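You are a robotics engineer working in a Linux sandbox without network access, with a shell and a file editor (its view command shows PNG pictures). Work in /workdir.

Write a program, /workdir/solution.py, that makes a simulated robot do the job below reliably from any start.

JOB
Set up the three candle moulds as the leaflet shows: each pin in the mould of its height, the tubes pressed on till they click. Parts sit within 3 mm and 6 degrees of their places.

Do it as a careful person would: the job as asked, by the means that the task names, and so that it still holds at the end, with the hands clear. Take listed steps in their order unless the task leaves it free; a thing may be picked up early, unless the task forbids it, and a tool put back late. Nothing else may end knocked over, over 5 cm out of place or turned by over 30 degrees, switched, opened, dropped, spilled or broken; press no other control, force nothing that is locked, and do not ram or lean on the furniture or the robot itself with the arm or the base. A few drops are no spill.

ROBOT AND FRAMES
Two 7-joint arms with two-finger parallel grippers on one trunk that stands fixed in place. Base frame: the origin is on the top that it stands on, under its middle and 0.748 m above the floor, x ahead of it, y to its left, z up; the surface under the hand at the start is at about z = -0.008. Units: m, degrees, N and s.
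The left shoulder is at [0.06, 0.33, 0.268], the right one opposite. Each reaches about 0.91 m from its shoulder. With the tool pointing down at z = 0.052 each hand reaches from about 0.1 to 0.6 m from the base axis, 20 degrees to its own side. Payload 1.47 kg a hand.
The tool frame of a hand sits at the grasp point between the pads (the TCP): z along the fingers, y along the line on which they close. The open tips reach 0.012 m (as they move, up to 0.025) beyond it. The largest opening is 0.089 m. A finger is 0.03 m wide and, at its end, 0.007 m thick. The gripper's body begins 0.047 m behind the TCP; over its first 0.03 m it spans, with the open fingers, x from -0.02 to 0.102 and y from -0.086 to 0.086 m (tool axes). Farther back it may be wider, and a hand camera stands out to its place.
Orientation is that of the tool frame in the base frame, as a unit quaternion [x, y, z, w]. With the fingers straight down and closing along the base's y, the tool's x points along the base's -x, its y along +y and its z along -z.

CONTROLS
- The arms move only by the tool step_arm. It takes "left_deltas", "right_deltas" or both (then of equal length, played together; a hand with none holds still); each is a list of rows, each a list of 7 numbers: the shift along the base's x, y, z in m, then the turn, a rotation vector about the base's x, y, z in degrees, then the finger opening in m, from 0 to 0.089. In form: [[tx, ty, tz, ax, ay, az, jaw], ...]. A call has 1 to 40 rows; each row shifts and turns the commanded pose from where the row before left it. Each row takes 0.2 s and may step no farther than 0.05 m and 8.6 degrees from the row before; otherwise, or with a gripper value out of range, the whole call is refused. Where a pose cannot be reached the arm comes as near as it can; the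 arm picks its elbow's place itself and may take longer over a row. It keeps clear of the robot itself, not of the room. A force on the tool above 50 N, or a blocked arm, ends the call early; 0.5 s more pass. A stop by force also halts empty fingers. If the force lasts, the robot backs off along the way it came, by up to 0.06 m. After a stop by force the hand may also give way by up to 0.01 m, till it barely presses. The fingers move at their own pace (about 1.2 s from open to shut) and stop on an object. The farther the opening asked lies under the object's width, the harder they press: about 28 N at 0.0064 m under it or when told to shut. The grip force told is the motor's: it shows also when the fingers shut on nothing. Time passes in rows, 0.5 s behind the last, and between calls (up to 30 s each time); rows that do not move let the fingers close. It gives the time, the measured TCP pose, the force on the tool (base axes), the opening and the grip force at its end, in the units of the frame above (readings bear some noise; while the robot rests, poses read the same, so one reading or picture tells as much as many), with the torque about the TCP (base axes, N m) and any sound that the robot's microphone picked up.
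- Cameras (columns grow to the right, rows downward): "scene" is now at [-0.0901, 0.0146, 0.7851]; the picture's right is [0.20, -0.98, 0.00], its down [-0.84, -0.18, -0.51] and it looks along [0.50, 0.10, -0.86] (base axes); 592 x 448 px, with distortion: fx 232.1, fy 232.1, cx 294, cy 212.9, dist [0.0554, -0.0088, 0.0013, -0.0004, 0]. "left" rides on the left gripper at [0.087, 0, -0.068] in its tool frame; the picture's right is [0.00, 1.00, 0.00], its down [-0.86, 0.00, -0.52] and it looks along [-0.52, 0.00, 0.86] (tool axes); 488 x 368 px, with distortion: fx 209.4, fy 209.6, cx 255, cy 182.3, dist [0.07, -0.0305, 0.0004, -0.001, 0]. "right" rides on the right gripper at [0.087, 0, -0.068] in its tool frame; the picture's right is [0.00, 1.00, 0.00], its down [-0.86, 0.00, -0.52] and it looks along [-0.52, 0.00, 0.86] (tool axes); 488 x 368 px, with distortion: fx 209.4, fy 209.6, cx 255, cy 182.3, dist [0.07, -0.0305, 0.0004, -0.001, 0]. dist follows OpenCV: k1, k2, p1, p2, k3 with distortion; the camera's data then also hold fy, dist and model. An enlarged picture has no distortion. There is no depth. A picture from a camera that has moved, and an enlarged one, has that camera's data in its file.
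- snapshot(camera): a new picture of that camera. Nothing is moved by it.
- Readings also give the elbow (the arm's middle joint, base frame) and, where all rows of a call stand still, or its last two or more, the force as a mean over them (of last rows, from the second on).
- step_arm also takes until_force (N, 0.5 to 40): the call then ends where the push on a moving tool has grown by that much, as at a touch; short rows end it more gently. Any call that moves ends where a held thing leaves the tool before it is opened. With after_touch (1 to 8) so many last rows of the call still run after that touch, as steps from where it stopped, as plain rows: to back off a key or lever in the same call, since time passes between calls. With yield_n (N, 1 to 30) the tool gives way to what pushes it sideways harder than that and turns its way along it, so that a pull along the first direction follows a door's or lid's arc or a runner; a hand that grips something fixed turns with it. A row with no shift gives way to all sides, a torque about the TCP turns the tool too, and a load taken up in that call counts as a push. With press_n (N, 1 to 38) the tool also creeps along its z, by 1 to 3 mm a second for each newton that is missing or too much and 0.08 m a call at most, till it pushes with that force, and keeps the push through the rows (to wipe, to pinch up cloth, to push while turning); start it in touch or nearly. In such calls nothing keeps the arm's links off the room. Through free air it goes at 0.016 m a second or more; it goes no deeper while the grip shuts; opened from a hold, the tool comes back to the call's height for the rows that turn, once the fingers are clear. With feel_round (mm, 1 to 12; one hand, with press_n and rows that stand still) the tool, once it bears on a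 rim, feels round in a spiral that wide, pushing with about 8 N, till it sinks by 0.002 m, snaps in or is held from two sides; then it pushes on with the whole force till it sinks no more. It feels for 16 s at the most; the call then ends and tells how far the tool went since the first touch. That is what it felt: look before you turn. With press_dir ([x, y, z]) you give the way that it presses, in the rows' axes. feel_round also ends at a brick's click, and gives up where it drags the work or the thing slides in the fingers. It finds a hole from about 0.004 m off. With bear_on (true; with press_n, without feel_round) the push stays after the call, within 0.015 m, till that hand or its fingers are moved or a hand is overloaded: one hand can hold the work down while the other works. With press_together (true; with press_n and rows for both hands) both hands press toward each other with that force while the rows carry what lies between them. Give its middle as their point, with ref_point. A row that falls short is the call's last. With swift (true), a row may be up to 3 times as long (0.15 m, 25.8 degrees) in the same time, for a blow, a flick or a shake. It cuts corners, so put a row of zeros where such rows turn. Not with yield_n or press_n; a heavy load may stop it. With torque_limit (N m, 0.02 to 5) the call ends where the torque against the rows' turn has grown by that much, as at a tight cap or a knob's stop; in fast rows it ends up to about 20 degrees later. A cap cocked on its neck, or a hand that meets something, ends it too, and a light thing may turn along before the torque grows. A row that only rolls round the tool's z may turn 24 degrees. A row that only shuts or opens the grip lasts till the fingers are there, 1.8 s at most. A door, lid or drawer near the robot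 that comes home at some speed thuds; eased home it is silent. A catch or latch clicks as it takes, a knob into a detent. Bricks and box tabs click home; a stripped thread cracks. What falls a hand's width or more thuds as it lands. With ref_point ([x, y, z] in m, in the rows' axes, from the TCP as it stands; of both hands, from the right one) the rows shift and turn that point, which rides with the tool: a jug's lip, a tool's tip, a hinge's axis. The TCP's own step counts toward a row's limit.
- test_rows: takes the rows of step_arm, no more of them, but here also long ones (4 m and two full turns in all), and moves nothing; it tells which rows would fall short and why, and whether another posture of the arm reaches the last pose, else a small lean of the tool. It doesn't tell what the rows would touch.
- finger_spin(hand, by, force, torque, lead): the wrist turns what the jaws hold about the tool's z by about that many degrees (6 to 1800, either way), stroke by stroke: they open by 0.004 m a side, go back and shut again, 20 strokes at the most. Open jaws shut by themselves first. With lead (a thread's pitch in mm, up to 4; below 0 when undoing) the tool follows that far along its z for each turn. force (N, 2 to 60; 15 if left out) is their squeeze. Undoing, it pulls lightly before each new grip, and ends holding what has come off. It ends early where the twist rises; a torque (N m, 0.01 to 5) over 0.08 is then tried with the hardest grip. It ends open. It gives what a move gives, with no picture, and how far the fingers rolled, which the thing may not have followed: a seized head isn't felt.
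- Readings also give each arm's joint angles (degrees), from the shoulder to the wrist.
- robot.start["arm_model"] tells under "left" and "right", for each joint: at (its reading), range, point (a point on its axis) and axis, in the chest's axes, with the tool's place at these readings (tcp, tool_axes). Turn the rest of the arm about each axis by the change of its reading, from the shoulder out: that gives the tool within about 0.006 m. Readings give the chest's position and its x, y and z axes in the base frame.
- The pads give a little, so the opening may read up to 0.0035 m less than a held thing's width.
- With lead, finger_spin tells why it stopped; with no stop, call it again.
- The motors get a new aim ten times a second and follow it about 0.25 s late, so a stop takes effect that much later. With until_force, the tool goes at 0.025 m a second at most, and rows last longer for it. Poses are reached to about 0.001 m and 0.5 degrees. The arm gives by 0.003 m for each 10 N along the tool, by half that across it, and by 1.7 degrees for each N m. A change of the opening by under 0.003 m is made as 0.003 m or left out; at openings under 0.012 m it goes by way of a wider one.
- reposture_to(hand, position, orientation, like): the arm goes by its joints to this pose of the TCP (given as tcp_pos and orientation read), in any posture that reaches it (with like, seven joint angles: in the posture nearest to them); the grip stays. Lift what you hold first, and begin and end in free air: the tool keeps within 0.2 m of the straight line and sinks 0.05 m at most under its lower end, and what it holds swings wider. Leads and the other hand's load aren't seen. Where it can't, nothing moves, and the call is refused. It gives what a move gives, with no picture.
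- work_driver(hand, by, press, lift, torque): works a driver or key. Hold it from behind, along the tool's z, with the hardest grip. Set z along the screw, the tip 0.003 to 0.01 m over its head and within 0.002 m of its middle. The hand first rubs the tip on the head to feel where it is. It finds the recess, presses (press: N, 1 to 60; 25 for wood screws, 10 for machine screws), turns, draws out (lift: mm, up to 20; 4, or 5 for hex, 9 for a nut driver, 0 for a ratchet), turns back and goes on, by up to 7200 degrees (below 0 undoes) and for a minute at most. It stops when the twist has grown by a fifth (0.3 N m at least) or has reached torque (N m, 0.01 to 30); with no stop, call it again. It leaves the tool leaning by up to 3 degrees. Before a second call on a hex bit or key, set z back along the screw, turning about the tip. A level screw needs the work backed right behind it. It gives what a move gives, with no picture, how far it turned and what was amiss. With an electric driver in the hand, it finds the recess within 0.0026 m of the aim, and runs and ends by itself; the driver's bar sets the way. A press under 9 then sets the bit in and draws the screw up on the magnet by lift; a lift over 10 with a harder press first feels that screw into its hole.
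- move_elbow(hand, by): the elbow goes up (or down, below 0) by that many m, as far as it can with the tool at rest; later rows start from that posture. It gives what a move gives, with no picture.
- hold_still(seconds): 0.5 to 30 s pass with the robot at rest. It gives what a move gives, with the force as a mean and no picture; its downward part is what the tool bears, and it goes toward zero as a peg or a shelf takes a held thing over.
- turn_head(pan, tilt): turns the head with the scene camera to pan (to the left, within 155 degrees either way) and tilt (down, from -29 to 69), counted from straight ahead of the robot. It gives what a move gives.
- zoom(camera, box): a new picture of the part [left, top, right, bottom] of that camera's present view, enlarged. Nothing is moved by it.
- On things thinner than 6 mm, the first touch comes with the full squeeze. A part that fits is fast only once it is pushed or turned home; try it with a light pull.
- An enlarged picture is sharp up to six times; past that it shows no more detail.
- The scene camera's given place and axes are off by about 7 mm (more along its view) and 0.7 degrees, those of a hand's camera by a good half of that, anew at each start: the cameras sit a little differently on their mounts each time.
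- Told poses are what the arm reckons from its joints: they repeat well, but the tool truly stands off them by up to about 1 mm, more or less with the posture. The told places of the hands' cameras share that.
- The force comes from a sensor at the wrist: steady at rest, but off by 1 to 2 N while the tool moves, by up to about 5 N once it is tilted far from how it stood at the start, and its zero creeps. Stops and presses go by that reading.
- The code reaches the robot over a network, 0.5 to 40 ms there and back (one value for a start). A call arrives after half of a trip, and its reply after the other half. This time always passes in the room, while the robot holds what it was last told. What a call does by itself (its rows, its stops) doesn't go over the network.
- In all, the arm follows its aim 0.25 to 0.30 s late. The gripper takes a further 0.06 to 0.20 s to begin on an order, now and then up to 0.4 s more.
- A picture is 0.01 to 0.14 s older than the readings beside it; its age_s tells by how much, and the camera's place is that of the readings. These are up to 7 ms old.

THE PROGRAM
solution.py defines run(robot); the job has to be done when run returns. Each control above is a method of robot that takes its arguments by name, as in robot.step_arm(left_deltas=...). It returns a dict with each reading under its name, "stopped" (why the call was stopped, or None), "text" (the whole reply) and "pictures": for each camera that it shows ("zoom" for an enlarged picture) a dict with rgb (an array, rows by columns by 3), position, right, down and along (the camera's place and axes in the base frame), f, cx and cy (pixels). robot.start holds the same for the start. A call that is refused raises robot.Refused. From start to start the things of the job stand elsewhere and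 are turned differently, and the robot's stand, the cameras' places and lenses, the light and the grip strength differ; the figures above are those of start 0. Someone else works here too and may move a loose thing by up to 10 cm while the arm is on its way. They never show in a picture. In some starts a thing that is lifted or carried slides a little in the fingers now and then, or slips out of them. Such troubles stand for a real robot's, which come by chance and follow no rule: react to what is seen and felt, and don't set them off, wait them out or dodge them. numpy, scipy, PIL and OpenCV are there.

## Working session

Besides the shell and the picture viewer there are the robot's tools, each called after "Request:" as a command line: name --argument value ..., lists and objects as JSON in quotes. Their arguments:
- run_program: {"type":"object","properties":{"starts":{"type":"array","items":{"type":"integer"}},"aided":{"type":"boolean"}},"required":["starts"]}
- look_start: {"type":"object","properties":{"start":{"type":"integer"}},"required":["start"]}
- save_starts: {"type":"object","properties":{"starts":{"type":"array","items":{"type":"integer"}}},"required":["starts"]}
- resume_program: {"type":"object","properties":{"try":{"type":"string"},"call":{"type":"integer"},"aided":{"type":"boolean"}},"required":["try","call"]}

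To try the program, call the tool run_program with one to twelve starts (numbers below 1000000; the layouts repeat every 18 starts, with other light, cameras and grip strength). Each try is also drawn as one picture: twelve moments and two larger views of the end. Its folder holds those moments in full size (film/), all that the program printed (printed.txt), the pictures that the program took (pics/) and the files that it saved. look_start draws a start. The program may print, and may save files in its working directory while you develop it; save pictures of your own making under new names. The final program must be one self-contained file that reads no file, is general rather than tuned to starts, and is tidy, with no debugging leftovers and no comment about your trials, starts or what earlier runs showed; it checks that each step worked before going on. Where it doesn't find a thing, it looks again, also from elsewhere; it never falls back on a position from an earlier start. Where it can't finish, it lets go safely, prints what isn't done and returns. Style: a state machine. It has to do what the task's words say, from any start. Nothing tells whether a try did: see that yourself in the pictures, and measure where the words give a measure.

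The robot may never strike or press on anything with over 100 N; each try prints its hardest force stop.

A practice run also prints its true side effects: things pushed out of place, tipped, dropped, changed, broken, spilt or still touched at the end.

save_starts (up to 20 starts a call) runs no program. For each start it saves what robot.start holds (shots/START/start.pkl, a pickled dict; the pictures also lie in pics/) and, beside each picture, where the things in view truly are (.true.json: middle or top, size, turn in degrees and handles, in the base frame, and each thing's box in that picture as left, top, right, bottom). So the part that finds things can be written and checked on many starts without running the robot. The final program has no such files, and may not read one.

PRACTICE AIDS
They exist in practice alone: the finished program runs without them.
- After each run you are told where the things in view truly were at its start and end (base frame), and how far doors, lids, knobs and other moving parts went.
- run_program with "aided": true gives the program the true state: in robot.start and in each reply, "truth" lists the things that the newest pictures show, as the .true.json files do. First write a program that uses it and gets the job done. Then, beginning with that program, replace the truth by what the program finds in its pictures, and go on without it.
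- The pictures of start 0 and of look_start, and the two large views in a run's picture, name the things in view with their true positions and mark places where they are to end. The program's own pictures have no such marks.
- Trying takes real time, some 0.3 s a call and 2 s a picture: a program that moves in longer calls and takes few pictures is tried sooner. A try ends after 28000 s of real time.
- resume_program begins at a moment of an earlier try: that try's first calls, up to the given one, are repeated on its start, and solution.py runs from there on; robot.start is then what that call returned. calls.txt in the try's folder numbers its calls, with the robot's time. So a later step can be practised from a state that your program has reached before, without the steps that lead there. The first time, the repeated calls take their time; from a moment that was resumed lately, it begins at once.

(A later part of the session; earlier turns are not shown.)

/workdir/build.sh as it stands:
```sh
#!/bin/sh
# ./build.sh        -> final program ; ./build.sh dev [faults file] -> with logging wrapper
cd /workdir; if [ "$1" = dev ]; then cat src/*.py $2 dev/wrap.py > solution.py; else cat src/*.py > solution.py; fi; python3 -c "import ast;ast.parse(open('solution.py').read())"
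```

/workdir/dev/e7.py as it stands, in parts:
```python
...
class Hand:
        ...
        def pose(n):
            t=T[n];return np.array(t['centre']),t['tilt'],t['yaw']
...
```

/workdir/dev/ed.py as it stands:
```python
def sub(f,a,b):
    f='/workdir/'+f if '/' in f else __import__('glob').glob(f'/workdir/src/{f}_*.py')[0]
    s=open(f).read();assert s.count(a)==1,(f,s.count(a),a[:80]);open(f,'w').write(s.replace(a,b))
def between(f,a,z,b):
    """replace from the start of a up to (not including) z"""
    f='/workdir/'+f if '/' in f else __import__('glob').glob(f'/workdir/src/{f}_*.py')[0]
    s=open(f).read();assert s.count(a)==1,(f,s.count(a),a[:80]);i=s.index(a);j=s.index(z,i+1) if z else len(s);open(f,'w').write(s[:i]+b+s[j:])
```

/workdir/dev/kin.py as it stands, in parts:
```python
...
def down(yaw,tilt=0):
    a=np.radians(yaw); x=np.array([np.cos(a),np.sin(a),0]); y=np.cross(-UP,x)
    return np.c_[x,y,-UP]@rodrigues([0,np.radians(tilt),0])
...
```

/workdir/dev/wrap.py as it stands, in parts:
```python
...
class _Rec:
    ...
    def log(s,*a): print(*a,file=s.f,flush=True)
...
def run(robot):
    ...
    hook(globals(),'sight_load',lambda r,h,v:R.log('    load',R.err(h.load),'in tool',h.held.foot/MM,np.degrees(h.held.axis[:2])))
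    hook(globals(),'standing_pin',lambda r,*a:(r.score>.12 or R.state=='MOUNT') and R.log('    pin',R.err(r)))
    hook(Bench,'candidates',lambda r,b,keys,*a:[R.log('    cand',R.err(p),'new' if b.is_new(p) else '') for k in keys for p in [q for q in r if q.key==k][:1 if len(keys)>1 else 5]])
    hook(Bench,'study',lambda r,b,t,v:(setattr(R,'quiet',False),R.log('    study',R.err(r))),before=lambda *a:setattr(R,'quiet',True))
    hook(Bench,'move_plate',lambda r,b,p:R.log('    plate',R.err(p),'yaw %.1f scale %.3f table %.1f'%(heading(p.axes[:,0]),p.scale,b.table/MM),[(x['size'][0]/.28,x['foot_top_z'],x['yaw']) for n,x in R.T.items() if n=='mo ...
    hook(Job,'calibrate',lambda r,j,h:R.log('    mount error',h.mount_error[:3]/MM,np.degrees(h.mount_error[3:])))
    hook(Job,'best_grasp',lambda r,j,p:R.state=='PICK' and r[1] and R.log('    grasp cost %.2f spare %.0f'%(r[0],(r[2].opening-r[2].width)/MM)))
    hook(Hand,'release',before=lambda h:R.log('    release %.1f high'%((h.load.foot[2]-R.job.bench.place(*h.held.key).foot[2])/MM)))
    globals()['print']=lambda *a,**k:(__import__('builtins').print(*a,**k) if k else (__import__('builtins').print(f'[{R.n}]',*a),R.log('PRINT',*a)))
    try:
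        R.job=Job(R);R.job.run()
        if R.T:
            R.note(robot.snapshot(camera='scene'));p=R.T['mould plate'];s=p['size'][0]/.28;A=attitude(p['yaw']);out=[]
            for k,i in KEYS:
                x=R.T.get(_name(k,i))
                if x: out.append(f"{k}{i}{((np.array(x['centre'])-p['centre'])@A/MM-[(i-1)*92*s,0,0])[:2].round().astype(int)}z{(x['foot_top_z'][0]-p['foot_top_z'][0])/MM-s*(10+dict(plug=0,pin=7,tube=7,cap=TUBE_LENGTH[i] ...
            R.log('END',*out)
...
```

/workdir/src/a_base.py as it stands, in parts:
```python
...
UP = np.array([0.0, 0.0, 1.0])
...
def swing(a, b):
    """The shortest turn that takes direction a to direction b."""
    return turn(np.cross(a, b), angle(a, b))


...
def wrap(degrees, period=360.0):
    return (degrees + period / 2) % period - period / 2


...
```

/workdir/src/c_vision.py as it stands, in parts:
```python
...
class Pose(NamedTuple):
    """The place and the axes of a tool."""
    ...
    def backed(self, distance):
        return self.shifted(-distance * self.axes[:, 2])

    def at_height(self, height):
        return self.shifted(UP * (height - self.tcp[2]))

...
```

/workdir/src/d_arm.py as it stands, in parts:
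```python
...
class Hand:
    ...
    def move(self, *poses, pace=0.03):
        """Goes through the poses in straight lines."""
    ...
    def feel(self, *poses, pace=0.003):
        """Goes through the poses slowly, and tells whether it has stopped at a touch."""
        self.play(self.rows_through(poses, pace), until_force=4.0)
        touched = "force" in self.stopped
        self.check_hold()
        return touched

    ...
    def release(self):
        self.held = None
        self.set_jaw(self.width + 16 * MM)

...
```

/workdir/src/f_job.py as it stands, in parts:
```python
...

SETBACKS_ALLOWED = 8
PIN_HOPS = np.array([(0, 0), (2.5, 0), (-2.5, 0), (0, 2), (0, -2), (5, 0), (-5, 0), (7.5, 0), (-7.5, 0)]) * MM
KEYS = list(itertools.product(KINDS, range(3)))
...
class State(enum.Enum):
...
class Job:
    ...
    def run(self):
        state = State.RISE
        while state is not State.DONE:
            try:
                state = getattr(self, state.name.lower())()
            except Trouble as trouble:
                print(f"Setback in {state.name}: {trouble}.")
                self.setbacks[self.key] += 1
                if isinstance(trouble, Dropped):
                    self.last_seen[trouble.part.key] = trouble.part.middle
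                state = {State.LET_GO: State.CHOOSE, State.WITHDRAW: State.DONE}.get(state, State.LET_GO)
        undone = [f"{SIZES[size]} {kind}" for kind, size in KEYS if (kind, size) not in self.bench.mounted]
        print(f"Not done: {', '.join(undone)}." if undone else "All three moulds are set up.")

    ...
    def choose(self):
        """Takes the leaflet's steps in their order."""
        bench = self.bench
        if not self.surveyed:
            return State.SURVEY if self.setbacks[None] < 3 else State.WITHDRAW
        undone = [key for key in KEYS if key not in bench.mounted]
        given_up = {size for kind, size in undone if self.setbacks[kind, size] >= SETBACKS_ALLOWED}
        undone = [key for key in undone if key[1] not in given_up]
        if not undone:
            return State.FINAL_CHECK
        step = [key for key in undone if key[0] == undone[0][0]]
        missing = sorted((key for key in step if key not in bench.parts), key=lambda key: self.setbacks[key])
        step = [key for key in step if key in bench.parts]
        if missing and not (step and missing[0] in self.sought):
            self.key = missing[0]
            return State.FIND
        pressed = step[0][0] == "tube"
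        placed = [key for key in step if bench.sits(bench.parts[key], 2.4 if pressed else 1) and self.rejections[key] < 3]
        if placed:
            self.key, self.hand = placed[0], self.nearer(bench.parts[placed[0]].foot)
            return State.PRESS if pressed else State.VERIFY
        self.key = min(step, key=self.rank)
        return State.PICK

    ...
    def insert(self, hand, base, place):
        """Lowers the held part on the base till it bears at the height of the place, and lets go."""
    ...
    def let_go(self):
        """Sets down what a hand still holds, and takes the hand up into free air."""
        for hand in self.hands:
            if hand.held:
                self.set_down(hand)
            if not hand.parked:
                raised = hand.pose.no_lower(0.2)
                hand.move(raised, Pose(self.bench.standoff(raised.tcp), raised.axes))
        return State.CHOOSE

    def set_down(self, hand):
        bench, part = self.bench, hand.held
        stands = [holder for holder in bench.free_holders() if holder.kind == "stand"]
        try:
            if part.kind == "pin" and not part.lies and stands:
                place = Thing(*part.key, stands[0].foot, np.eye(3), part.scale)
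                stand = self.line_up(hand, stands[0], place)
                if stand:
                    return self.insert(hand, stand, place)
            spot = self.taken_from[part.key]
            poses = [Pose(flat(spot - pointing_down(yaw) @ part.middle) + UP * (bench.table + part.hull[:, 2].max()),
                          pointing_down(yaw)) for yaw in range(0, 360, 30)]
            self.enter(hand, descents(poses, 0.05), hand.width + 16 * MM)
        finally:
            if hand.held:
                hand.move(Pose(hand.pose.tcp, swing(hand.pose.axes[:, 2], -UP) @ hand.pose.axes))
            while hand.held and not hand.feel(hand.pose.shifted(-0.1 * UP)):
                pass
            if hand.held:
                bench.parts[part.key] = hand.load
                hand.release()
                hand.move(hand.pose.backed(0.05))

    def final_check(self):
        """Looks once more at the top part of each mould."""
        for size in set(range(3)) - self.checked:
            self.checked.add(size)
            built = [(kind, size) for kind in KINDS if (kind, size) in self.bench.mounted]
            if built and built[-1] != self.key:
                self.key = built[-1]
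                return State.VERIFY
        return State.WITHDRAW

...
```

```bash
cd /workdir && python3 - <<'E'
import sys;sys.path.insert(0,'dev')
from ed import *
sub('f','''            except Trouble as trouble:
                print(f"Setback in''','''            except Exception as trouble:  # Whatever goes wrong, the hands have to let go safely.
                print(f"Setback in''')
sub('f','''        if not self.surveyed:
            return State.SURVEY if self.setbacks[None] < 3 else State.WITHDRAW
''','''        if self.setbacks[None] >= SURVEYS_ALLOWED or sum(self.setbacks.values()) >= SETBACKS_IN_ALL:
            return State.WITHDRAW
        if not self.surveyed:
            return State.SURVEY
''')
sub('f','SETBACKS_ALLOWED = 8\n','SURVEYS_ALLOWED, SETBACKS_A_PART, SETBACKS_IN_ALL = 4, 8, 40\n')
sub('f','>= SETBACKS_ALLOWED}','>= SETBACKS_A_PART}')
between('f','''            if hand.held:
                hand.move(Pose(hand.pose.tcp, swing(''','    def final_check(self','''            if hand.held:
                hand.move(Pose(hand.pose.tcp, swing(hand.pose.axes[:, 2], -UP) @ hand.pose.axes))
                hand.feel(hand.pose.at_height(bench.table))
                bench.parts[part.key] = hand.load
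                hand.release()
                hand.move(hand.pose.backed(0.05))

''')
sub('f','''    def set_down(self, hand):
''','''    def set_down(self, hand):
        """Puts the held part back where it was taken from, or failing that straight down."""
''')
sub('dev/wrap.py',"R.log('PRINT',*a)))","R.log('PRINT',*a),(lambda e:e is None or isinstance(e,Trouble) or R.log('UNEXPECTED',_tb.format_exc()))(__import__('sys').exc_info()[1])))")
E
python3 dev/lint.py; ./build.sh dev
```

```text
attrs never read set()
unknown attrs set()
long lines [] total 1873
```

Request:
run_program --starts '[107,108,109,110,111,112,113,114,115,116,117,118]' --aided true

```text
start 107: the program ran to its end; ended at 917 s after 494 calls; force stops 0; side effects: none; picture: runs/038_start107/film.png
truly, at the start (base frame, m): mould plate middle [0.227, 0.076, -0.002], turned 10.0 degrees; small mould plug middle [0.361, 0.35, 0.005], turned -100.0 degrees; small centring cap middle [0.234, -0.295, 0.001], turned -96.0 degrees; medium mould plug middle [0.347, 0.273, 0.005], turned -100.0 degrees; medium wick pin middle [0.27, 0.437, 0.035], turned -100.0 degrees; medium centring cap middle [0.243, -0.216, 0.001], turned -96.0 degrees; large mould plug middle [0.375, 0.426, 0.005], turned -100.0 degrees; long wick pin middle [0.256, 0.367, 0.042], turned -100.0 degrees; large centring cap middle [0.252, -0.136, 0.001], turned -96.0 degrees; small mould tube middle [0.352, -0.324, 0.011], turned -175.0 degrees; medium mould tube middle [0.344, -0.147, 0.027], turned -96.0 degrees; large mould tube middle [0.335, -0.226, 0.034], turned -96.0 degrees; leaflet middle [0.558, 0.055, 0.123], turned -91.0 degrees; yellow t-shirt middle [0.526, -0.33, 0.024], its own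 corners (two of the hem, then the upper outer ends) [[0.427, -0.355, -0.007], [0.519, -0.365, -0.008], [0.589, -0.407, -0.006], [0.499, -0.233, -0.009]], the middle of its top edge [0.623, -0.297, 0.001], 23% lying open; tube tray middle [0.289, -0.221, -0.004], turned -96.0 degrees
truly, at the end (base frame, m): mould plate middle [0.227, 0.076, -0.002], turned 10.0 degrees; small mould plug middle [0.137, 0.059, 0.011], turned 73.0 degrees; small centring cap middle [0.137, 0.059, 0.056], turned 10.0 degrees; medium mould plug middle [0.228, 0.077, 0.011], turned -104.0 degrees; medium centring cap middle [0.228, 0.077, 0.071], turned 11.0 degrees; large mould plug middle [0.318, 0.093, 0.011], turned -25.0 degrees; long wick pin middle [0.318, 0.094, 0.055], turned -95.0 degrees; large centring cap middle [0.318, 0.094, 0.086], turned 11.0 degrees; small mould tube middle [0.137, 0.059, 0.032], turned -93.0 degrees; medium mould tube middle [0.228, 0.077, 0.04], turned -96.0 degrees; large mould tube middle [0.318, 0.093, 0.047], turned -81.0 degrees; creased cotton square middle [0.476, 0.841, 0.131], its own corners [[0.309, 1.002, 0.132], [0.285, 0.737, 0.13], [0.627, 0.695, 0.134], [0.651, 0.96, 0.131]], 100% lying open; plug tray middle [0.316, 0.358, 0.0], turned -100.0 degrees; iron middle [0.124, 0.868, 0.209], turned -94.0 degrees; ironing board middle [0.473, 0.843, -0.311], turned -4.0 degrees; yellow t-shirt middle [0.526, -0.33, 0.024], its own corners (two of the hem, then the upper outer ends) [[0.427, -0.355, -0.007], [0.519, -0.365, -0.008], [0.589, -0.407, -0.006], [0.499, -0.233, -0.009]], the middle of its top edge [0.623, -0.297, 0.001], 23% lying open
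[493] All three moulds are set up.

start 108: the program ran to its end; ended at 792 s after 454 calls; force stops 0; side effects: none; picture: runs/038_start108/film.png
truly, at the start (base frame, m): mould plate middle [0.34, 0.156, -0.001], turned 171.0 degrees; small mould plug middle [0.39, 0.412, 0.006], turned -95.0 degrees; short wick pin middle [0.283, 0.354, 0.028], turned -95.0 degrees; small centring cap middle [0.331, -0.256, 0.003], turned -86.0 degrees; medium mould plug middle [0.383, 0.337, 0.006], turned -95.0 degrees; medium centring cap middle [0.326, -0.18, 0.003], turned -86.0 degrees; large mould plug middle [0.396, 0.488, 0.006], turned -95.0 degrees; long wick pin middle [0.286, 0.42, 0.042], turned -95.0 degrees; large centring cap middle [0.322, -0.103, 0.003], turned -86.0 degrees; small mould tube middle [0.451, -0.326, 0.008], turned -123.0 degrees; medium mould tube middle [0.422, -0.097, 0.027], turned -86.0 degrees; large mould tube middle [0.404, -0.222, 0.018], turned -45.0 degrees; tube tray middle [0.377, -0.177, -0.003], turned -86.0 degrees; leaflet middle [0.613, 0.183, 0.124], turned -92.0 degrees; yellow t-shirt middle [0.629, -0.258, 0.025], its own corners (two of the hem, then the upper outer ends) [[0.534, -0.295, -0.005], [0.626, -0.294, -0.007], [0.701, -0.327, -0.005], [0.59, -0.165, -0.007]], the middle of its top edge [0.721, -0.213, 0.002], 23% lying open; plug tray middle [0.346, 0.416, 0.001], turned -95.0 degrees
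truly, at the end (base frame, m): mould plate middle [0.34, 0.155, -0.001], turned 171.0 degrees; small mould plug middle [0.429, 0.141, 0.011], turned -91.0 degrees; short wick pin middle [0.429, 0.141, 0.04], turned -111.0 degrees; small centring cap middle [0.429, 0.141, 0.056], turned -8.0 degrees; medium mould plug middle [0.34, 0.156, 0.011], turned -106.0 degrees; medium centring cap middle [0.341, 0.156, 0.07], turned -9.0 degrees; large mould plug middle [0.252, 0.17, 0.011], turned 173.0 degrees; long wick pin middle [0.252, 0.17, 0.055], turned -94.0 degrees; large centring cap middle [0.251, 0.17, 0.085], turned -9.0 degrees; small mould tube middle [0.429, 0.141, 0.033], turned -162.0 degrees; medium mould tube middle [0.34, 0.156, 0.04], turned -67.0 degrees; large mould tube middle [0.252, 0.17, 0.047], turned -82.0 degrees; plug tray middle [0.346, 0.416, 0.001], turned -95.0 degrees; creased cotton square middle [0.432, 0.897, 0.132], its own corners [[0.246, 1.036, 0.133], [0.255, 0.771, 0.132], [0.6, 0.771, 0.135], [0.591, 1.037, 0.132]], 100% lying open; ironing board middle [0.428, 0.898, -0.31], turned 3.0 degrees; iron middle [0.079, 0.88, 0.206], turned -87.0 degrees
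[453] All three moulds are set up.

start 109: the program ran to its end; ended at 784 s after 446 calls; force stops 0; side effects: none; picture: runs/038_start109/film.png
truly, at the start (base frame, m): mould plate middle [0.258, 0.038, 0.007], turned -159.0 degrees; small mould plug middle [0.397, 0.36, 0.013], turned -95.0 degrees; small centring cap middle [0.269, -0.299, 0.01], turned -94.0 degrees; medium mould plug middle [0.39, 0.282, 0.013], turned -95.0 degrees; medium centring cap middle [0.274, -0.216, 0.01], turned -94.0 degrees; large mould plug middle [0.405, 0.438, 0.013], turned -95.0 degrees; large centring cap middle [0.279, -0.134, 0.01], turned -94.0 degrees; small mould tube middle [0.383, -0.281, 0.02], turned -44.0 degrees; medium mould tube middle [0.375, -0.14, 0.035], turned -94.0 degrees; large mould tube middle [0.37, -0.222, 0.043], turned -94.0 degrees; yellow t-shirt middle [0.555, -0.33, 0.033], its own corners (two of the hem, then the upper outer ends) [[0.456, -0.353, 0.002], [0.547, -0.364, 0.0], [0.617, -0.407, 0.003], [0.529, -0.232, 0.0]], the middle of its top edge [0.652, -0.297, 0.009], 23% lying open; leaflet middle [0.597, 0.11, 0.131], turned -93.0 degrees; tube tray middle [0.322, -0.219, 0.005], turned -94.0 degrees
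truly, at the end (base frame, m): mould plate middle [0.258, 0.038, 0.007], turned -159.0 degrees; small mould plug middle [0.345, 0.071, 0.019], turned -91.0 degrees; small centring cap middle [0.345, 0.072, 0.065], turned 21.0 degrees; medium mould plug middle [0.259, 0.038, 0.019], turned -104.0 degrees; medium centring cap middle [0.26, 0.039, 0.08], turned 22.0 degrees; large mould plug middle [0.172, 0.005, 0.019], turned 150.0 degrees; long wick pin middle [0.172, 0.005, 0.064], turned -93.0 degrees; large centring cap middle [0.172, 0.005, 0.095], turned -159.0 degrees; small mould tube middle [0.345, 0.071, 0.041], turned -101.0 degrees; medium mould tube middle [0.259, 0.038, 0.048], turned -92.0 degrees; large mould tube middle [0.172, 0.005, 0.056], turned -123.0 degrees; iron heat dial middle [0.163, 0.857, 0.221], turned to 0.0 degrees (shut 0.0, open 270.0); creased cotton square middle [0.516, 0.842, 0.139], its own corners [[0.35, 1.005, 0.14], [0.323, 0.74, 0.139], [0.665, 0.694, 0.142], [0.692, 0.959, 0.14]], 100% lying open; plug tray middle [0.352, 0.365, 0.009], turned -96.0 degrees; iron middle [0.164, 0.872, 0.217], turned -95.0 degrees; ironing board middle [0.512, 0.844, -0.303], turned -5.0 degrees
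truly, parts that move: iron heat dial turns from 0 (shut) to 270 (open) degrees: 0 at the start, 0 to 0 on the way, 0 at the end
[445] All three moulds are set up.

start 110: the program ran to its end; ended at 893 s after 500 calls; force stops 0; side effects: none; picture: runs/038_start110/film.png
truly, at the start (base frame, m): mould plate middle [0.354, 0.087, -0.001], turned -30.0 degrees; small mould plug middle [0.356, 0.367, 0.006], turned -98.0 degrees; small centring cap middle [0.472, -0.238, 0.002], turned 4.0 degrees; medium mould plug middle [0.345, 0.292, 0.006], turned -98.0 degrees; medium centring cap middle [0.386, -0.243, 0.002], turned 4.0 degrees; large mould plug middle [0.366, 0.442, 0.006], turned -98.0 degrees; large centring cap middle [0.3, -0.249, 0.002], turned 4.0 degrees; small mould tube middle [0.395, -0.338, 0.008], turned 14.0 degrees; medium mould tube middle [0.294, -0.155, 0.027], turned 4.0 degrees; large mould tube middle [0.391, -0.178, 0.018], turned 89.0 degrees; leaflet middle [0.62, 0.224, 0.124], turned -88.0 degrees; yellow t-shirt middle [0.632, -0.28, 0.025], its own corners (two of the hem, then the upper outer ends) [[0.537, -0.316, -0.005], [0.629, -0.315, -0.007], [0.704, -0.348, -0.005], [0.594, -0.186, -0.008]], the middle of its top edge [0.725, -0.235, 0.002], 23% lying open; tube tray middle [0.383, -0.196, -0.003], turned 4.0 degrees
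truly, at the end (base frame, m): mould plate middle [0.287, 0.122, -0.001], turned -29.0 degrees; small mould plug middle [0.209, 0.165, 0.011], turned -105.0 degrees; small centring cap middle [0.209, 0.166, 0.056], turned -29.0 degrees; medium mould plug middle [0.287, 0.122, 0.011], turned -96.0 degrees; medium centring cap middle [0.287, 0.123, 0.07], turned -31.0 degrees; large mould plug middle [0.364, 0.078, 0.011], turned -107.0 degrees; long wick pin middle [0.364, 0.079, 0.055], turned -101.0 degrees; large centring cap middle [0.364, 0.079, 0.085], turned -31.0 degrees; small mould tube middle [0.209, 0.165, 0.032], turned -105.0 degrees; medium mould tube middle [0.287, 0.122, 0.04], turned -11.0 degrees; large mould tube middle [0.364, 0.078, 0.047], turned -77.0 degrees; creased cotton square middle [0.441, 0.877, 0.132], its own corners [[0.256, 1.017, 0.133], [0.264, 0.751, 0.132], [0.609, 0.75, 0.135], [0.601, 1.016, 0.132]], 100% lying open; plug tray middle [0.312, 0.372, 0.001], turned -98.0 degrees; iron middle [0.089, 0.861, 0.203], turned -87.0 degrees; ironing board middle [0.438, 0.878, -0.31], turned 3.0 degrees
[22] Setback in SURVEY: the views of the plate disagree.
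[499] All three moulds are set up.

start 111: the program ran to its end; ended at 921 s after 487 calls; force stops 0; side effects: none; picture: runs/038_start111/film.png
truly, at the start (base frame, m): mould plate middle [0.254, 0.099, 0.006], turned -49.0 degrees; small mould plug middle [0.364, 0.371, 0.012], turned -96.0 degrees; small centring cap middle [0.229, -0.302, 0.008], turned -95.0 degrees; medium mould plug middle [0.356, 0.294, 0.012], turned -96.0 degrees; medium centring cap middle [0.236, -0.22, 0.008], turned -95.0 degrees; large mould plug middle [0.372, 0.447, 0.012], turned -96.0 degrees; large centring cap middle [0.243, -0.138, 0.008], turned -95.0 degrees; small mould tube middle [0.295, -0.286, 0.018], turned -29.0 degrees; medium mould tube middle [0.341, -0.146, 0.034], turned -95.0 degrees; large mould tube middle [0.334, -0.228, 0.041], turned -95.0 degrees; yellow t-shirt middle [0.525, -0.336, 0.032], its own corners (two of the hem, then the upper outer ends) [[0.426, -0.359, 0.001], [0.517, -0.371, -0.001], [0.587, -0.414, 0.002], [0.499, -0.238, -0.001]], the middle of its top edge [0.622, -0.304, 0.008], 23% lying open; leaflet middle [0.564, 0.143, 0.13], turned -92.0 degrees; tube tray middle [0.285, -0.224, 0.003], turned -95.0 degrees
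truly, at the end (base frame, m): mould plate middle [0.254, 0.099, 0.006], turned -49.0 degrees; small mould plug middle [0.194, 0.167, 0.018], turned -101.0 degrees; small centring cap middle [0.194, 0.166, 0.063], turned -51.0 degrees; medium mould plug middle [0.253, 0.1, 0.018], turned -93.0 degrees; medium centring cap middle [0.253, 0.1, 0.078], turned -48.0 degrees; large mould plug middle [0.314, 0.031, 0.018], turned -17.0 degrees; long wick pin middle [0.314, 0.031, 0.062], turned -95.0 degrees; large centring cap middle [0.314, 0.031, 0.092], turned -49.0 degrees; small mould tube middle [0.194, 0.167, 0.039], turned -102.0 degrees; medium mould tube middle [0.253, 0.1, 0.047], turned -96.0 degrees; large mould tube middle [0.314, 0.031, 0.054], turned -94.0 degrees; creased cotton square middle [0.489, 0.836, 0.138], its own corners [[0.324, 0.999, 0.139], [0.296, 0.735, 0.138], [0.638, 0.688, 0.141], [0.666, 0.953, 0.139]], 100% lying open; iron heat dial middle [0.136, 0.852, 0.216], turned to 0.0 degrees (shut 0.0, open 270.0); plug tray middle [0.32, 0.376, 0.007], turned -96.0 degrees; iron middle [0.137, 0.867, 0.213], turned -95.0 degrees; ironing board middle [0.486, 0.837, -0.304], turned -5.0 degrees
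truly, parts that move: iron heat dial turns from 0 (shut) to 270 (open) degrees: 0 at the start, 0 to 0 on the way, 0 at the end
[62] Setback in PICK: the medium plug is not where it was.
[486] All three moulds are set up.

start 112: the program ran to its end; ended at 979 s after 533 calls; force stops 0; side effects: none; picture: runs/038_start112/film.png
truly, at the start (base frame, m): mould plate middle [0.312, 0.196, 0.0], turned -143.0 degrees; small mould plug middle [0.375, 0.442, 0.006], turned -91.0 degrees; small centring cap middle [0.271, -0.246, 0.002], turned -91.0 degrees; medium mould plug middle [0.374, 0.369, 0.006], turned -91.0 degrees; medium centring cap middle [0.273, -0.161, 0.002], turned -91.0 degrees; large mould plug middle [0.377, 0.515, 0.006], turned -91.0 degrees; large centring cap middle [0.275, -0.076, 0.002], turned -91.0 degrees; small mould tube middle [0.341, -0.222, 0.012], turned 86.0 degrees; medium mould tube middle [0.368, -0.078, 0.026], turned -91.0 degrees; large mould tube middle [0.367, -0.151, 0.017], turned 18.0 degrees; leaflet middle [0.585, 0.088, 0.125], turned -87.0 degrees; yellow t-shirt middle [0.566, -0.258, 0.026], its own corners (two of the hem, then the upper outer ends) [[0.469, -0.288, -0.005], [0.561, -0.293, -0.006], [0.633, -0.331, -0.004], [0.534, -0.162, -0.007]], the middle of its top edge [0.662, -0.22, 0.003], 23% lying open; tube tray middle [0.32, -0.162, -0.003], turned -91.0 degrees; plug tray middle [0.333, 0.443, 0.001], turned -91.0 degrees
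truly, at the end (base frame, m): mould plate middle [0.312, 0.196, 0.0], turned -143.0 degrees; small mould plug middle [0.382, 0.247, 0.011], turned -113.0 degrees; small centring cap middle [0.382, 0.248, 0.054], turned 37.0 degrees; medium mould plug middle [0.313, 0.196, 0.011], turned -91.0 degrees; medium centring cap middle [0.313, 0.197, 0.068], turned 37.0 degrees; large mould plug middle [0.244, 0.144, 0.011], turned -121.0 degrees; long wick pin middle [0.244, 0.144, 0.053], turned -91.0 degrees; large centring cap middle [0.244, 0.144, 0.082], turned -143.0 degrees; small mould tube middle [0.382, 0.247, 0.032], turned -90.0 degrees; medium mould tube middle [0.313, 0.196, 0.039], turned -92.0 degrees; large mould tube middle [0.244, 0.144, 0.046], turned -94.0 degrees; plug tray middle [0.333, 0.443, 0.001], turned -91.0 degrees; creased cotton square middle [0.457, 0.909, 0.133], its own corners [[0.282, 1.062, 0.134], [0.271, 0.796, 0.132], [0.615, 0.771, 0.135], [0.626, 1.037, 0.133]], 100% lying open; iron heat dial middle [0.103, 0.903, 0.215], turned to 0.0 degrees (shut 0.0, open 270.0)
truly, parts that move: iron heat dial turns from 0 (shut) to 270 (open) degrees: 0 at the start, 0 to 0 on the way, 0 at the end
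[197] Setback in PICK: the medium pin slipped out of the left hand.
[415] Setback in PICK: the medium cap is not where it was.
[486] Setback in VERIFY: the medium cap is not in its place.
[532] All three moulds are set up.

start 113: the program ran to its end; ended at 926 s after 498 calls; force stops 0; side effects: none; picture: runs/038_start113/film.png
truly, at the start (base frame, m): mould plate middle [0.342, 0.082, 0.001], turned 129.0 degrees; small mould plug middle [0.421, 0.379, 0.008], turned -91.0 degrees; small centring cap middle [0.33, -0.304, 0.005], turned -79.0 degrees; medium mould plug middle [0.42, 0.295, 0.008], turned -91.0 degrees; medium centring cap middle [0.316, -0.228, 0.005], turned -79.0 degrees; large mould plug middle [0.422, 0.463, 0.008], turned -91.0 degrees; large centring cap middle [0.301, -0.152, 0.005], turned -79.0 degrees; small mould tube middle [0.487, -0.381, 0.011], turned -23.0 degrees; medium mould tube middle [0.392, -0.135, 0.032], turned -79.0 degrees; large mould tube middle [0.387, -0.204, 0.022], turned -6.0 degrees; leaflet middle [0.626, 0.084, 0.125], turned -87.0 degrees; tube tray middle [0.361, -0.22, -0.001], turned -79.0 degrees; yellow t-shirt middle [0.607, -0.316, 0.027], its own corners (two of the hem, then the upper outer ends) [[0.51, -0.346, -0.004], [0.601, -0.351, -0.006], [0.674, -0.39, -0.003], [0.575, -0.22, -0.006]], the middle of its top edge [0.702, -0.278, 0.003], 23% lying open
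truly, at the end (base frame, m): mould plate middle [0.342, 0.082, 0.001], turned 129.0 degrees; small mould plug middle [0.404, 0.005, 0.015], turned -89.0 degrees; small centring cap middle [0.405, 0.005, 0.064], turned -51.0 degrees; medium mould plug middle [0.343, 0.082, 0.015], turned -109.0 degrees; medium centring cap middle [0.343, 0.083, 0.08], turned -52.0 degrees; large mould plug middle [0.28, 0.158, 0.015], turned -135.0 degrees; long wick pin middle [0.28, 0.159, 0.063], turned -91.0 degrees; large centring cap middle [0.28, 0.158, 0.096], turned -51.0 degrees; small mould tube middle [0.404, 0.005, 0.038], turned 65.0 degrees; medium mould tube middle [0.343, 0.082, 0.046], turned -79.0 degrees; large mould tube middle [0.28, 0.158, 0.054], turned -161.0 degrees; creased cotton square middle [0.499, 0.851, 0.133], its own corners [[0.324, 1.004, 0.135], [0.313, 0.738, 0.133], [0.657, 0.713, 0.136], [0.668, 0.979, 0.134]], 100% lying open; plug tray middle [0.372, 0.38, 0.004], turned -91.0 degrees; iron middle [0.146, 0.861, 0.202], turned -91.0 degrees; ironing board middle [0.495, 0.853, -0.309], turned -1.0 degrees
[96] Setback in PICK: the fingers did not get round the medium plug.
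[127] Setback in PICK: the medium plug is not where it was.
[228] Setback in MOUNT: the medium pin slipped out of the left hand.
[497] All three moulds are set up.

start 114: the program ran to its end; ended at 863 s after 357 calls; force stops 0; side effects: none; picture: runs/038_start114/film.png
truly, at the start (base frame, m): mould plate middle [0.286, 0.05, 0.001], turned -5.0 degrees; small mould plug middle [0.366, 0.388, 0.007], turned -95.0 degrees; small centring cap middle [0.301, -0.305, 0.004], turned -90.0 degrees; medium mould plug middle [0.36, 0.309, 0.007], turned -95.0 degrees; medium centring cap middle [0.302, -0.217, 0.004], turned -90.0 degrees; large mould plug middle [0.373, 0.467, 0.007], turned -95.0 degrees; long wick pin middle [0.261, 0.395, 0.045], turned -95.0 degrees; large centring cap middle [0.302, -0.129, 0.004], turned -90.0 degrees; small mould tube middle [0.356, -0.306, 0.014], turned -147.0 degrees; medium mould tube middle [0.391, -0.129, 0.03], turned -90.0 degrees; large mould tube middle [0.414, -0.212, 0.02], turned 89.0 degrees; leaflet middle [0.575, 0.076, 0.125], turned -93.0 degrees; yellow t-shirt middle [0.595, -0.308, 0.026], its own corners (two of the hem, then the upper outer ends) [[0.498, -0.34, -0.004], [0.59, -0.344, -0.006], [0.663, -0.381, -0.004], [0.561, -0.213, -0.007]], the middle of its top edge [0.689, -0.269, 0.003], 23% lying open; tube tray middle [0.346, -0.217, -0.002], turned -90.0 degrees
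truly, at the end (base frame, m): mould plate middle [0.286, 0.05, 0.001], turned -5.0 degrees; small mould plug middle [0.193, 0.058, 0.013], turned -166.0 degrees; short wick pin middle [0.192, 0.061, 0.026], turned -134.0 degrees; small centring cap middle [0.301, -0.305, 0.004], turned -90.0 degrees; medium mould plug middle [0.286, 0.049, 0.013], turned -119.0 degrees; medium centring cap middle [0.302, -0.217, 0.004], turned -90.0 degrees; large mould plug middle [0.378, 0.041, 0.013], turned -45.0 degrees; long wick pin middle [0.38, 0.04, 0.059], turned -90.0 degrees; large centring cap middle [0.302, -0.129, 0.004], turned -90.0 degrees; small mould tube middle [0.356, -0.306, 0.014], turned -147.0 degrees; medium mould tube middle [0.391, -0.129, 0.03], turned -90.0 degrees; large mould tube middle [0.414, -0.212, 0.02], turned 89.0 degrees; leaflet middle [0.575, 0.076, 0.125], turned -93.0 degrees; tube tray middle [0.346, -0.217, -0.002], turned -90.0 degrees; yellow t-shirt middle [0.595, -0.308, 0.026], its own corners (two of the hem, then the upper outer ends) [[0.498, -0.34, -0.004], [0.59, -0.344, -0.006], [0.663, -0.381, -0.004], [0.561, -0.213, -0.007]], the middle of its top edge [0.689, -0.269, 0.003], 23% lying open; creased cotton square middle [0.462, 0.856, 0.133], its own corners [[0.284, 1.005, 0.134], [0.278, 0.739, 0.133], [0.623, 0.721, 0.136], [0.628, 0.988, 0.133]], 100% lying open
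[160] Setback in MOUNT: the small pin slipped out of the left hand.
[251] Setback in PICK: the large pin slipped out of the left hand.
[289] Setback in PICK: the small pin is not where it was.
[316] Setback in PICK: the small pin is not where it was.
[334] Setback in FIND: the small pin is not to be seen.
[335] Setback in FIND: the small pin is not to be seen.
[336] Setback in FIND: the small pin is not to be seen.
[337] Setback in PICK: the right hand does not get to [ 0.4 -0.1  0.2].
[338] Setback in PICK: the right hand does not get to [ 0.4 -0.2  0.1].
[339] Setback in PICK: the right hand does not get to [ 0.4 -0.1  0.2].
[340] Setback in PICK: the left hand does not get to [ 0.4 -0.2  0.1].
[341] Setback in PICK: the right hand does not get to [ 0.4 -0.1  0.2].
[342] Setback in PICK: the left hand does not get to [ 0.4 -0.1  0.2].
[343] Setback in PICK: the right hand does not get to [ 0.4 -0.2  0.1].
[344] Setback in PICK: the left hand does not get to [ 0.4 -0.1  0.2].
[345] Setback in PICK: the left hand does not get to [ 0.4 -0.2  0.1].
[346] Setback in PICK: the left hand does not get to [ 0.4 -0.1  0.2].
[347] Setback in PICK: the right hand does not get to [ 0.4 -0.2  0.1].
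[348] Setback in PICK: the right hand does not get to [ 0.4 -0.1  0.2].
[349] Setback in PICK: the left hand does not get to [ 0.4 -0.2  0.1].
[350] Setback in PICK: the right hand does not get to [ 0.4 -0.1  0.2].
[351] Setback in PICK: the right hand does not get to [ 0.4 -0.2  0.1].
[352] Setback in PICK: the right hand does not get to [ 0.4 -0.2  0.1].
[353] Setback in VERIFY: the right hand does not get to [0.2 0.1 0.1].
[354] Setback in VERIFY: the right hand does not get to [0.3 0.1 0.1].
[355] Setback in VERIFY: the right hand does not get to [0.4 0.  0.2].
[356] Setback in WITHDRAW: the right hand has no clear way to [ 0.3 -0.6  0.3].
[356] Not done: small pin, small tube, medium tube, large tube, small cap, medium cap, large cap.

start 115: the program ran to its end; ended at 834 s after 470 calls; force stops 0; side effects: none; picture: runs/038_start115/film.png
truly, at the start (base frame, m): mould plate middle [0.244, 0.061, -0.001], turned 5.0 degrees; small mould plug middle [0.415, 0.316, 0.006], turned -90.0 degrees; small centring cap middle [0.279, -0.346, 0.002], turned -93.0 degrees; medium mould plug middle [0.415, 0.239, 0.006], turned -90.0 degrees; medium centring cap middle [0.284, -0.267, 0.002], turned -93.0 degrees; large mould plug middle [0.416, 0.392, 0.006], turned -90.0 degrees; large centring cap middle [0.288, -0.188, 0.002], turned -93.0 degrees; small mould tube middle [0.393, -0.363, 0.012], turned -115.0 degrees; medium mould tube middle [0.381, -0.194, 0.027], turned -93.0 degrees; large mould tube middle [0.39, -0.29, 0.018], turned 91.0 degrees; leaflet middle [0.621, 0.085, 0.124], turned -99.0 degrees; yellow t-shirt middle [0.568, -0.387, 0.025], its own corners (two of the hem, then the upper outer ends) [[0.469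, -0.41, -0.005], [0.56, -0.421, -0.007], [0.63, -0.465, -0.005], [0.543, -0.289, -0.008]], the middle of its top edge [0.666, -0.355, 0.002], 23% lying open; tube tray middle [0.33, -0.27, -0.003], turned -93.0 degrees
truly, at the end (base frame, m): mould plate middle [0.244, 0.061, -0.001], turned 5.0 degrees; small mould plug middle [0.154, 0.054, 0.012], turned 58.0 degrees; small centring cap middle [0.154, 0.053, 0.056], turned 4.0 degrees; medium mould plug middle [0.244, 0.061, 0.012], turned -76.0 degrees; medium centring cap middle [0.244, 0.062, 0.071], turned 5.0 degrees; large mould plug middle [0.334, 0.068, 0.012], turned 1.0 degrees; long wick pin middle [0.334, 0.068, 0.055], turned -90.0 degrees; large centring cap middle [0.334, 0.068, 0.086], turned 5.0 degrees; small mould tube middle [0.154, 0.054, 0.033], turned -64.0 degrees; medium mould tube middle [0.244, 0.061, 0.04], turned -108.0 degrees; large mould tube middle [0.334, 0.068, 0.048], turned -139.0 degrees; creased cotton square middle [0.537, 0.785, 0.132], its own corners [[0.373, 0.949, 0.133], [0.344, 0.685, 0.132], [0.686, 0.637, 0.135], [0.714, 0.901, 0.132]], 100% lying open; ironing board middle [0.534, 0.787, -0.31], turned -5.0 degrees; yellow t-shirt middle [0.568, -0.387, 0.025], its own corners (two of the hem, then the upper outer ends) [[0.469, -0.41, -0.005], [0.56, -0.421, -0.007], [0.63, -0.465, -0.005], [0.543, -0.289, -0.008]], the middle of its top edge [0.666, -0.355, 0.002], 23% lying open; plug tray middle [0.371, 0.316, 0.001], turned -91.0 degrees; tube tray middle [0.33, -0.27, -0.003], turned -93.0 degrees
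[469] All three moulds are set up.

start 116: the program ran to its end; ended at 850 s after 468 calls; force stops 0; side effects: none; picture: runs/038_start116/film.png
truly, at the start (base frame, m): mould plate middle [0.219, 0.102, -0.001], turned 163.0 degrees; small mould plug middle [0.36, 0.375, 0.005], turned -95.0 degrees; small centring cap middle [0.29, -0.275, 0.002], turned -80.0 degrees; medium mould plug middle [0.353, 0.298, 0.005], turned -95.0 degrees; medium wick pin middle [0.263, 0.454, 0.035], turned -95.0 degrees; medium centring cap middle [0.275, -0.194, 0.002], turned -80.0 degrees; large mould plug middle [0.367, 0.452, 0.005], turned -95.0 degrees; long wick pin middle [0.255, 0.384, 0.042], turned -95.0 degrees; large centring cap middle [0.26, -0.113, 0.002], turned -80.0 degrees; small mould tube middle [0.353, -0.256, 0.012], turned 77.0 degrees; medium mould tube middle [0.353, -0.096, 0.027], turned -80.0 degrees; large mould tube middle [0.406, -0.334, 0.014], turned -52.0 degrees; leaflet middle [0.6, 0.134, 0.123], turned -92.0 degrees; yellow t-shirt middle [0.573, -0.284, 0.025], its own corners (two of the hem, then the upper outer ends) [[0.476, -0.314, -0.006], [0.567, -0.319, -0.008], [0.64, -0.358, -0.005], [0.541, -0.188, -0.008]], the middle of its top edge [0.668, -0.246, 0.001], 23% lying open; tube tray middle [0.321, -0.186, -0.003], turned -80.0 degrees
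truly, at the end (base frame, m): mould plate middle [0.219, 0.102, -0.001], turned 163.0 degrees; small mould plug middle [0.306, 0.074, 0.011], turned -135.0 degrees; small centring cap middle [0.307, 0.075, 0.056], turned -17.0 degrees; medium mould plug middle [0.219, 0.102, 0.011], turned -90.0 degrees; medium centring cap middle [0.219, 0.103, 0.071], turned -17.0 degrees; large mould plug middle [0.132, 0.128, 0.011], turned -62.0 degrees; long wick pin middle [0.132, 0.128, 0.055], turned -98.0 degrees; large centring cap middle [0.132, 0.127, 0.086], turned -17.0 degrees; small mould tube middle [0.306, 0.074, 0.032], turned -106.0 degrees; medium mould tube middle [0.219, 0.102, 0.04], turned -109.0 degrees; large mould tube middle [0.132, 0.128, 0.047], turned -106.0 degrees; plug tray middle [0.316, 0.379, 0.001], turned -95.0 degrees; creased cotton square middle [0.465, 0.883, 0.131], its own corners [[0.29, 1.036, 0.133], [0.279, 0.77, 0.131], [0.623, 0.745, 0.134], [0.634, 1.011, 0.132]], 100% lying open; ironing board middle [0.461, 0.884, -0.311], turned -1.0 degrees
[467] All three moulds are set up.

start 117: the program ran to its end; ended at 841 s after 466 calls; force stops 0; side effects: none; picture: runs/038_start117/film.png
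truly, at the start (base frame, m): mould plate middle [0.272, 0.046, 0.003], turned -9.0 degrees; small mould plug middle [0.388, 0.369, 0.009], turned -103.0 degrees; small centring cap middle [0.274, -0.283, 0.006], turned -91.0 degrees; medium mould plug middle [0.37, 0.294, 0.009], turned -103.0 degrees; medium centring cap middle [0.276, -0.199, 0.006], turned -91.0 degrees; large mould plug middle [0.405, 0.444, 0.009], turned -103.0 degrees; long wick pin middle [0.284, 0.392, 0.047], turned -103.0 degrees; large centring cap middle [0.278, -0.114, 0.006], turned -91.0 degrees; small mould tube middle [0.466, -0.298, 0.012], turned 58.0 degrees; medium mould tube middle [0.367, -0.116, 0.031], turned -91.0 degrees; large mould tube middle [0.358, -0.221, 0.022], turned 0.0 degrees; yellow t-shirt middle [0.578, -0.3, 0.029], its own corners (two of the hem, then the upper outer ends) [[0.48, -0.329, -0.002], [0.572, -0.335, -0.004], [0.644, -0.374, -0.001], [0.546, -0.204, -0.004]], the middle of its top edge [0.673, -0.263, 0.006], 23% lying open; leaflet middle [0.608, 0.206, 0.128], turned -95.0 degrees; tube tray middle [0.321, -0.2, 0.001], turned -91.0 degrees
truly, at the end (base frame, m): mould plate middle [0.272, 0.046, 0.003], turned -9.0 degrees; small mould plug middle [0.183, 0.06, 0.015], turned -114.0 degrees; small centring cap middle [0.183, 0.06, 0.06], turned -9.0 degrees; medium mould plug middle [0.272, 0.046, 0.015], turned -89.0 degrees; medium centring cap middle [0.272, 0.047, 0.075], turned -8.0 degrees; large mould plug middle [0.363, 0.032, 0.015], turned -135.0 degrees; long wick pin middle [0.363, 0.032, 0.059], turned -103.0 degrees; large centring cap middle [0.363, 0.033, 0.09], turned -8.0 degrees; small mould tube middle [0.183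, 0.06, 0.037], turned -150.0 degrees; medium mould tube middle [0.272, 0.046, 0.044], turned -59.0 degrees; large mould tube middle [0.363, 0.032, 0.052], turned -74.0 degrees; plug tray middle [0.344, 0.379, 0.005], turned -103.0 degrees; creased cotton square middle [0.476, 0.868, 0.135], its own corners [[0.303, 1.022, 0.137], [0.29, 0.756, 0.135], [0.634, 0.728, 0.138], [0.646, 0.995, 0.136]], 100% lying open; iron middle [0.123, 0.879, 0.21], turned -92.0 degrees; ironing board middle [0.473, 0.869, -0.306], turned -2.0 degrees
[465] All three moulds are set up.

start 118: the program ran to its end; ended at 852 s after 463 calls; force stops 0; side effects: none; picture: runs/038_start118/film.png
truly, at the start (base frame, m): mould plate middle [0.243, 0.164, -0.001], turned -149.0 degrees; small mould plug middle [0.324, 0.448, 0.005], turned -92.0 degrees; small centring cap middle [0.253, -0.248, 0.002], turned -88.0 degrees; medium mould plug middle [0.321, 0.366, 0.005], turned -92.0 degrees; medium centring cap middle [0.25, -0.162, 0.002], turned -88.0 degrees; large mould plug middle [0.326, 0.53, 0.005], turned -92.0 degrees; large centring cap middle [0.246, -0.075, 0.002], turned -88.0 degrees; small mould tube middle [0.385, -0.244, 0.012], turned 89.0 degrees; medium mould tube middle [0.345, -0.071, 0.029], turned -88.0 degrees; large mould tube middle [0.366, -0.156, 0.019], turned -42.0 degrees; leaflet middle [0.547, 0.258, 0.123], turned -90.0 degrees; yellow t-shirt middle [0.551, -0.241, 0.024], its own corners (two of the hem, then the upper outer ends) [[0.456, -0.276, -0.007], [0.548, -0.276, -0.008], [0.622, -0.31, -0.006], [0.513, -0.147, -0.009]], the middle of its top edge [0.644, -0.197, 0.001], 23% lying open; tube tray middle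 [0.299, -0.16, -0.004], turned -88.0 degrees
truly, at the end (base frame, m): mould plate middle [0.243, 0.164, -0.001], turned -149.0 degrees; small mould plug middle [0.326, 0.214, 0.012], turned -90.0 degrees; small centring cap middle [0.326, 0.214, 0.06], turned 31.0 degrees; medium mould plug middle [0.243, 0.164, 0.012], turned -120.0 degrees; medium centring cap middle [0.243, 0.164, 0.076], turned -149.0 degrees; large mould plug middle [0.16, 0.115, 0.012], turned -134.0 degrees; long wick pin middle [0.16, 0.115, 0.059], turned -106.0 degrees; large centring cap middle [0.16, 0.115, 0.091], turned -149.0 degrees; small mould tube middle [0.326, 0.214, 0.035], turned 121.0 degrees; medium mould tube middle [0.243, 0.164, 0.042], turned -88.0 degrees; large mould tube middle [0.16, 0.115, 0.05], turned 122.0 degrees; plug tray middle [0.277, 0.449, 0.001], turned -92.0 degrees; creased cotton square middle [0.369, 0.918, 0.131], its own corners [[0.185, 1.059, 0.132], [0.191, 0.793, 0.13], [0.536, 0.789, 0.134], [0.53, 1.056, 0.131]], 100% lying open; leaflet middle [0.547, 0.258, 0.123], turned -90.0 degrees; ironing board middle [0.366, 0.919, -0.311], turned 2.0 degrees
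[462] All three moulds are set up.
```

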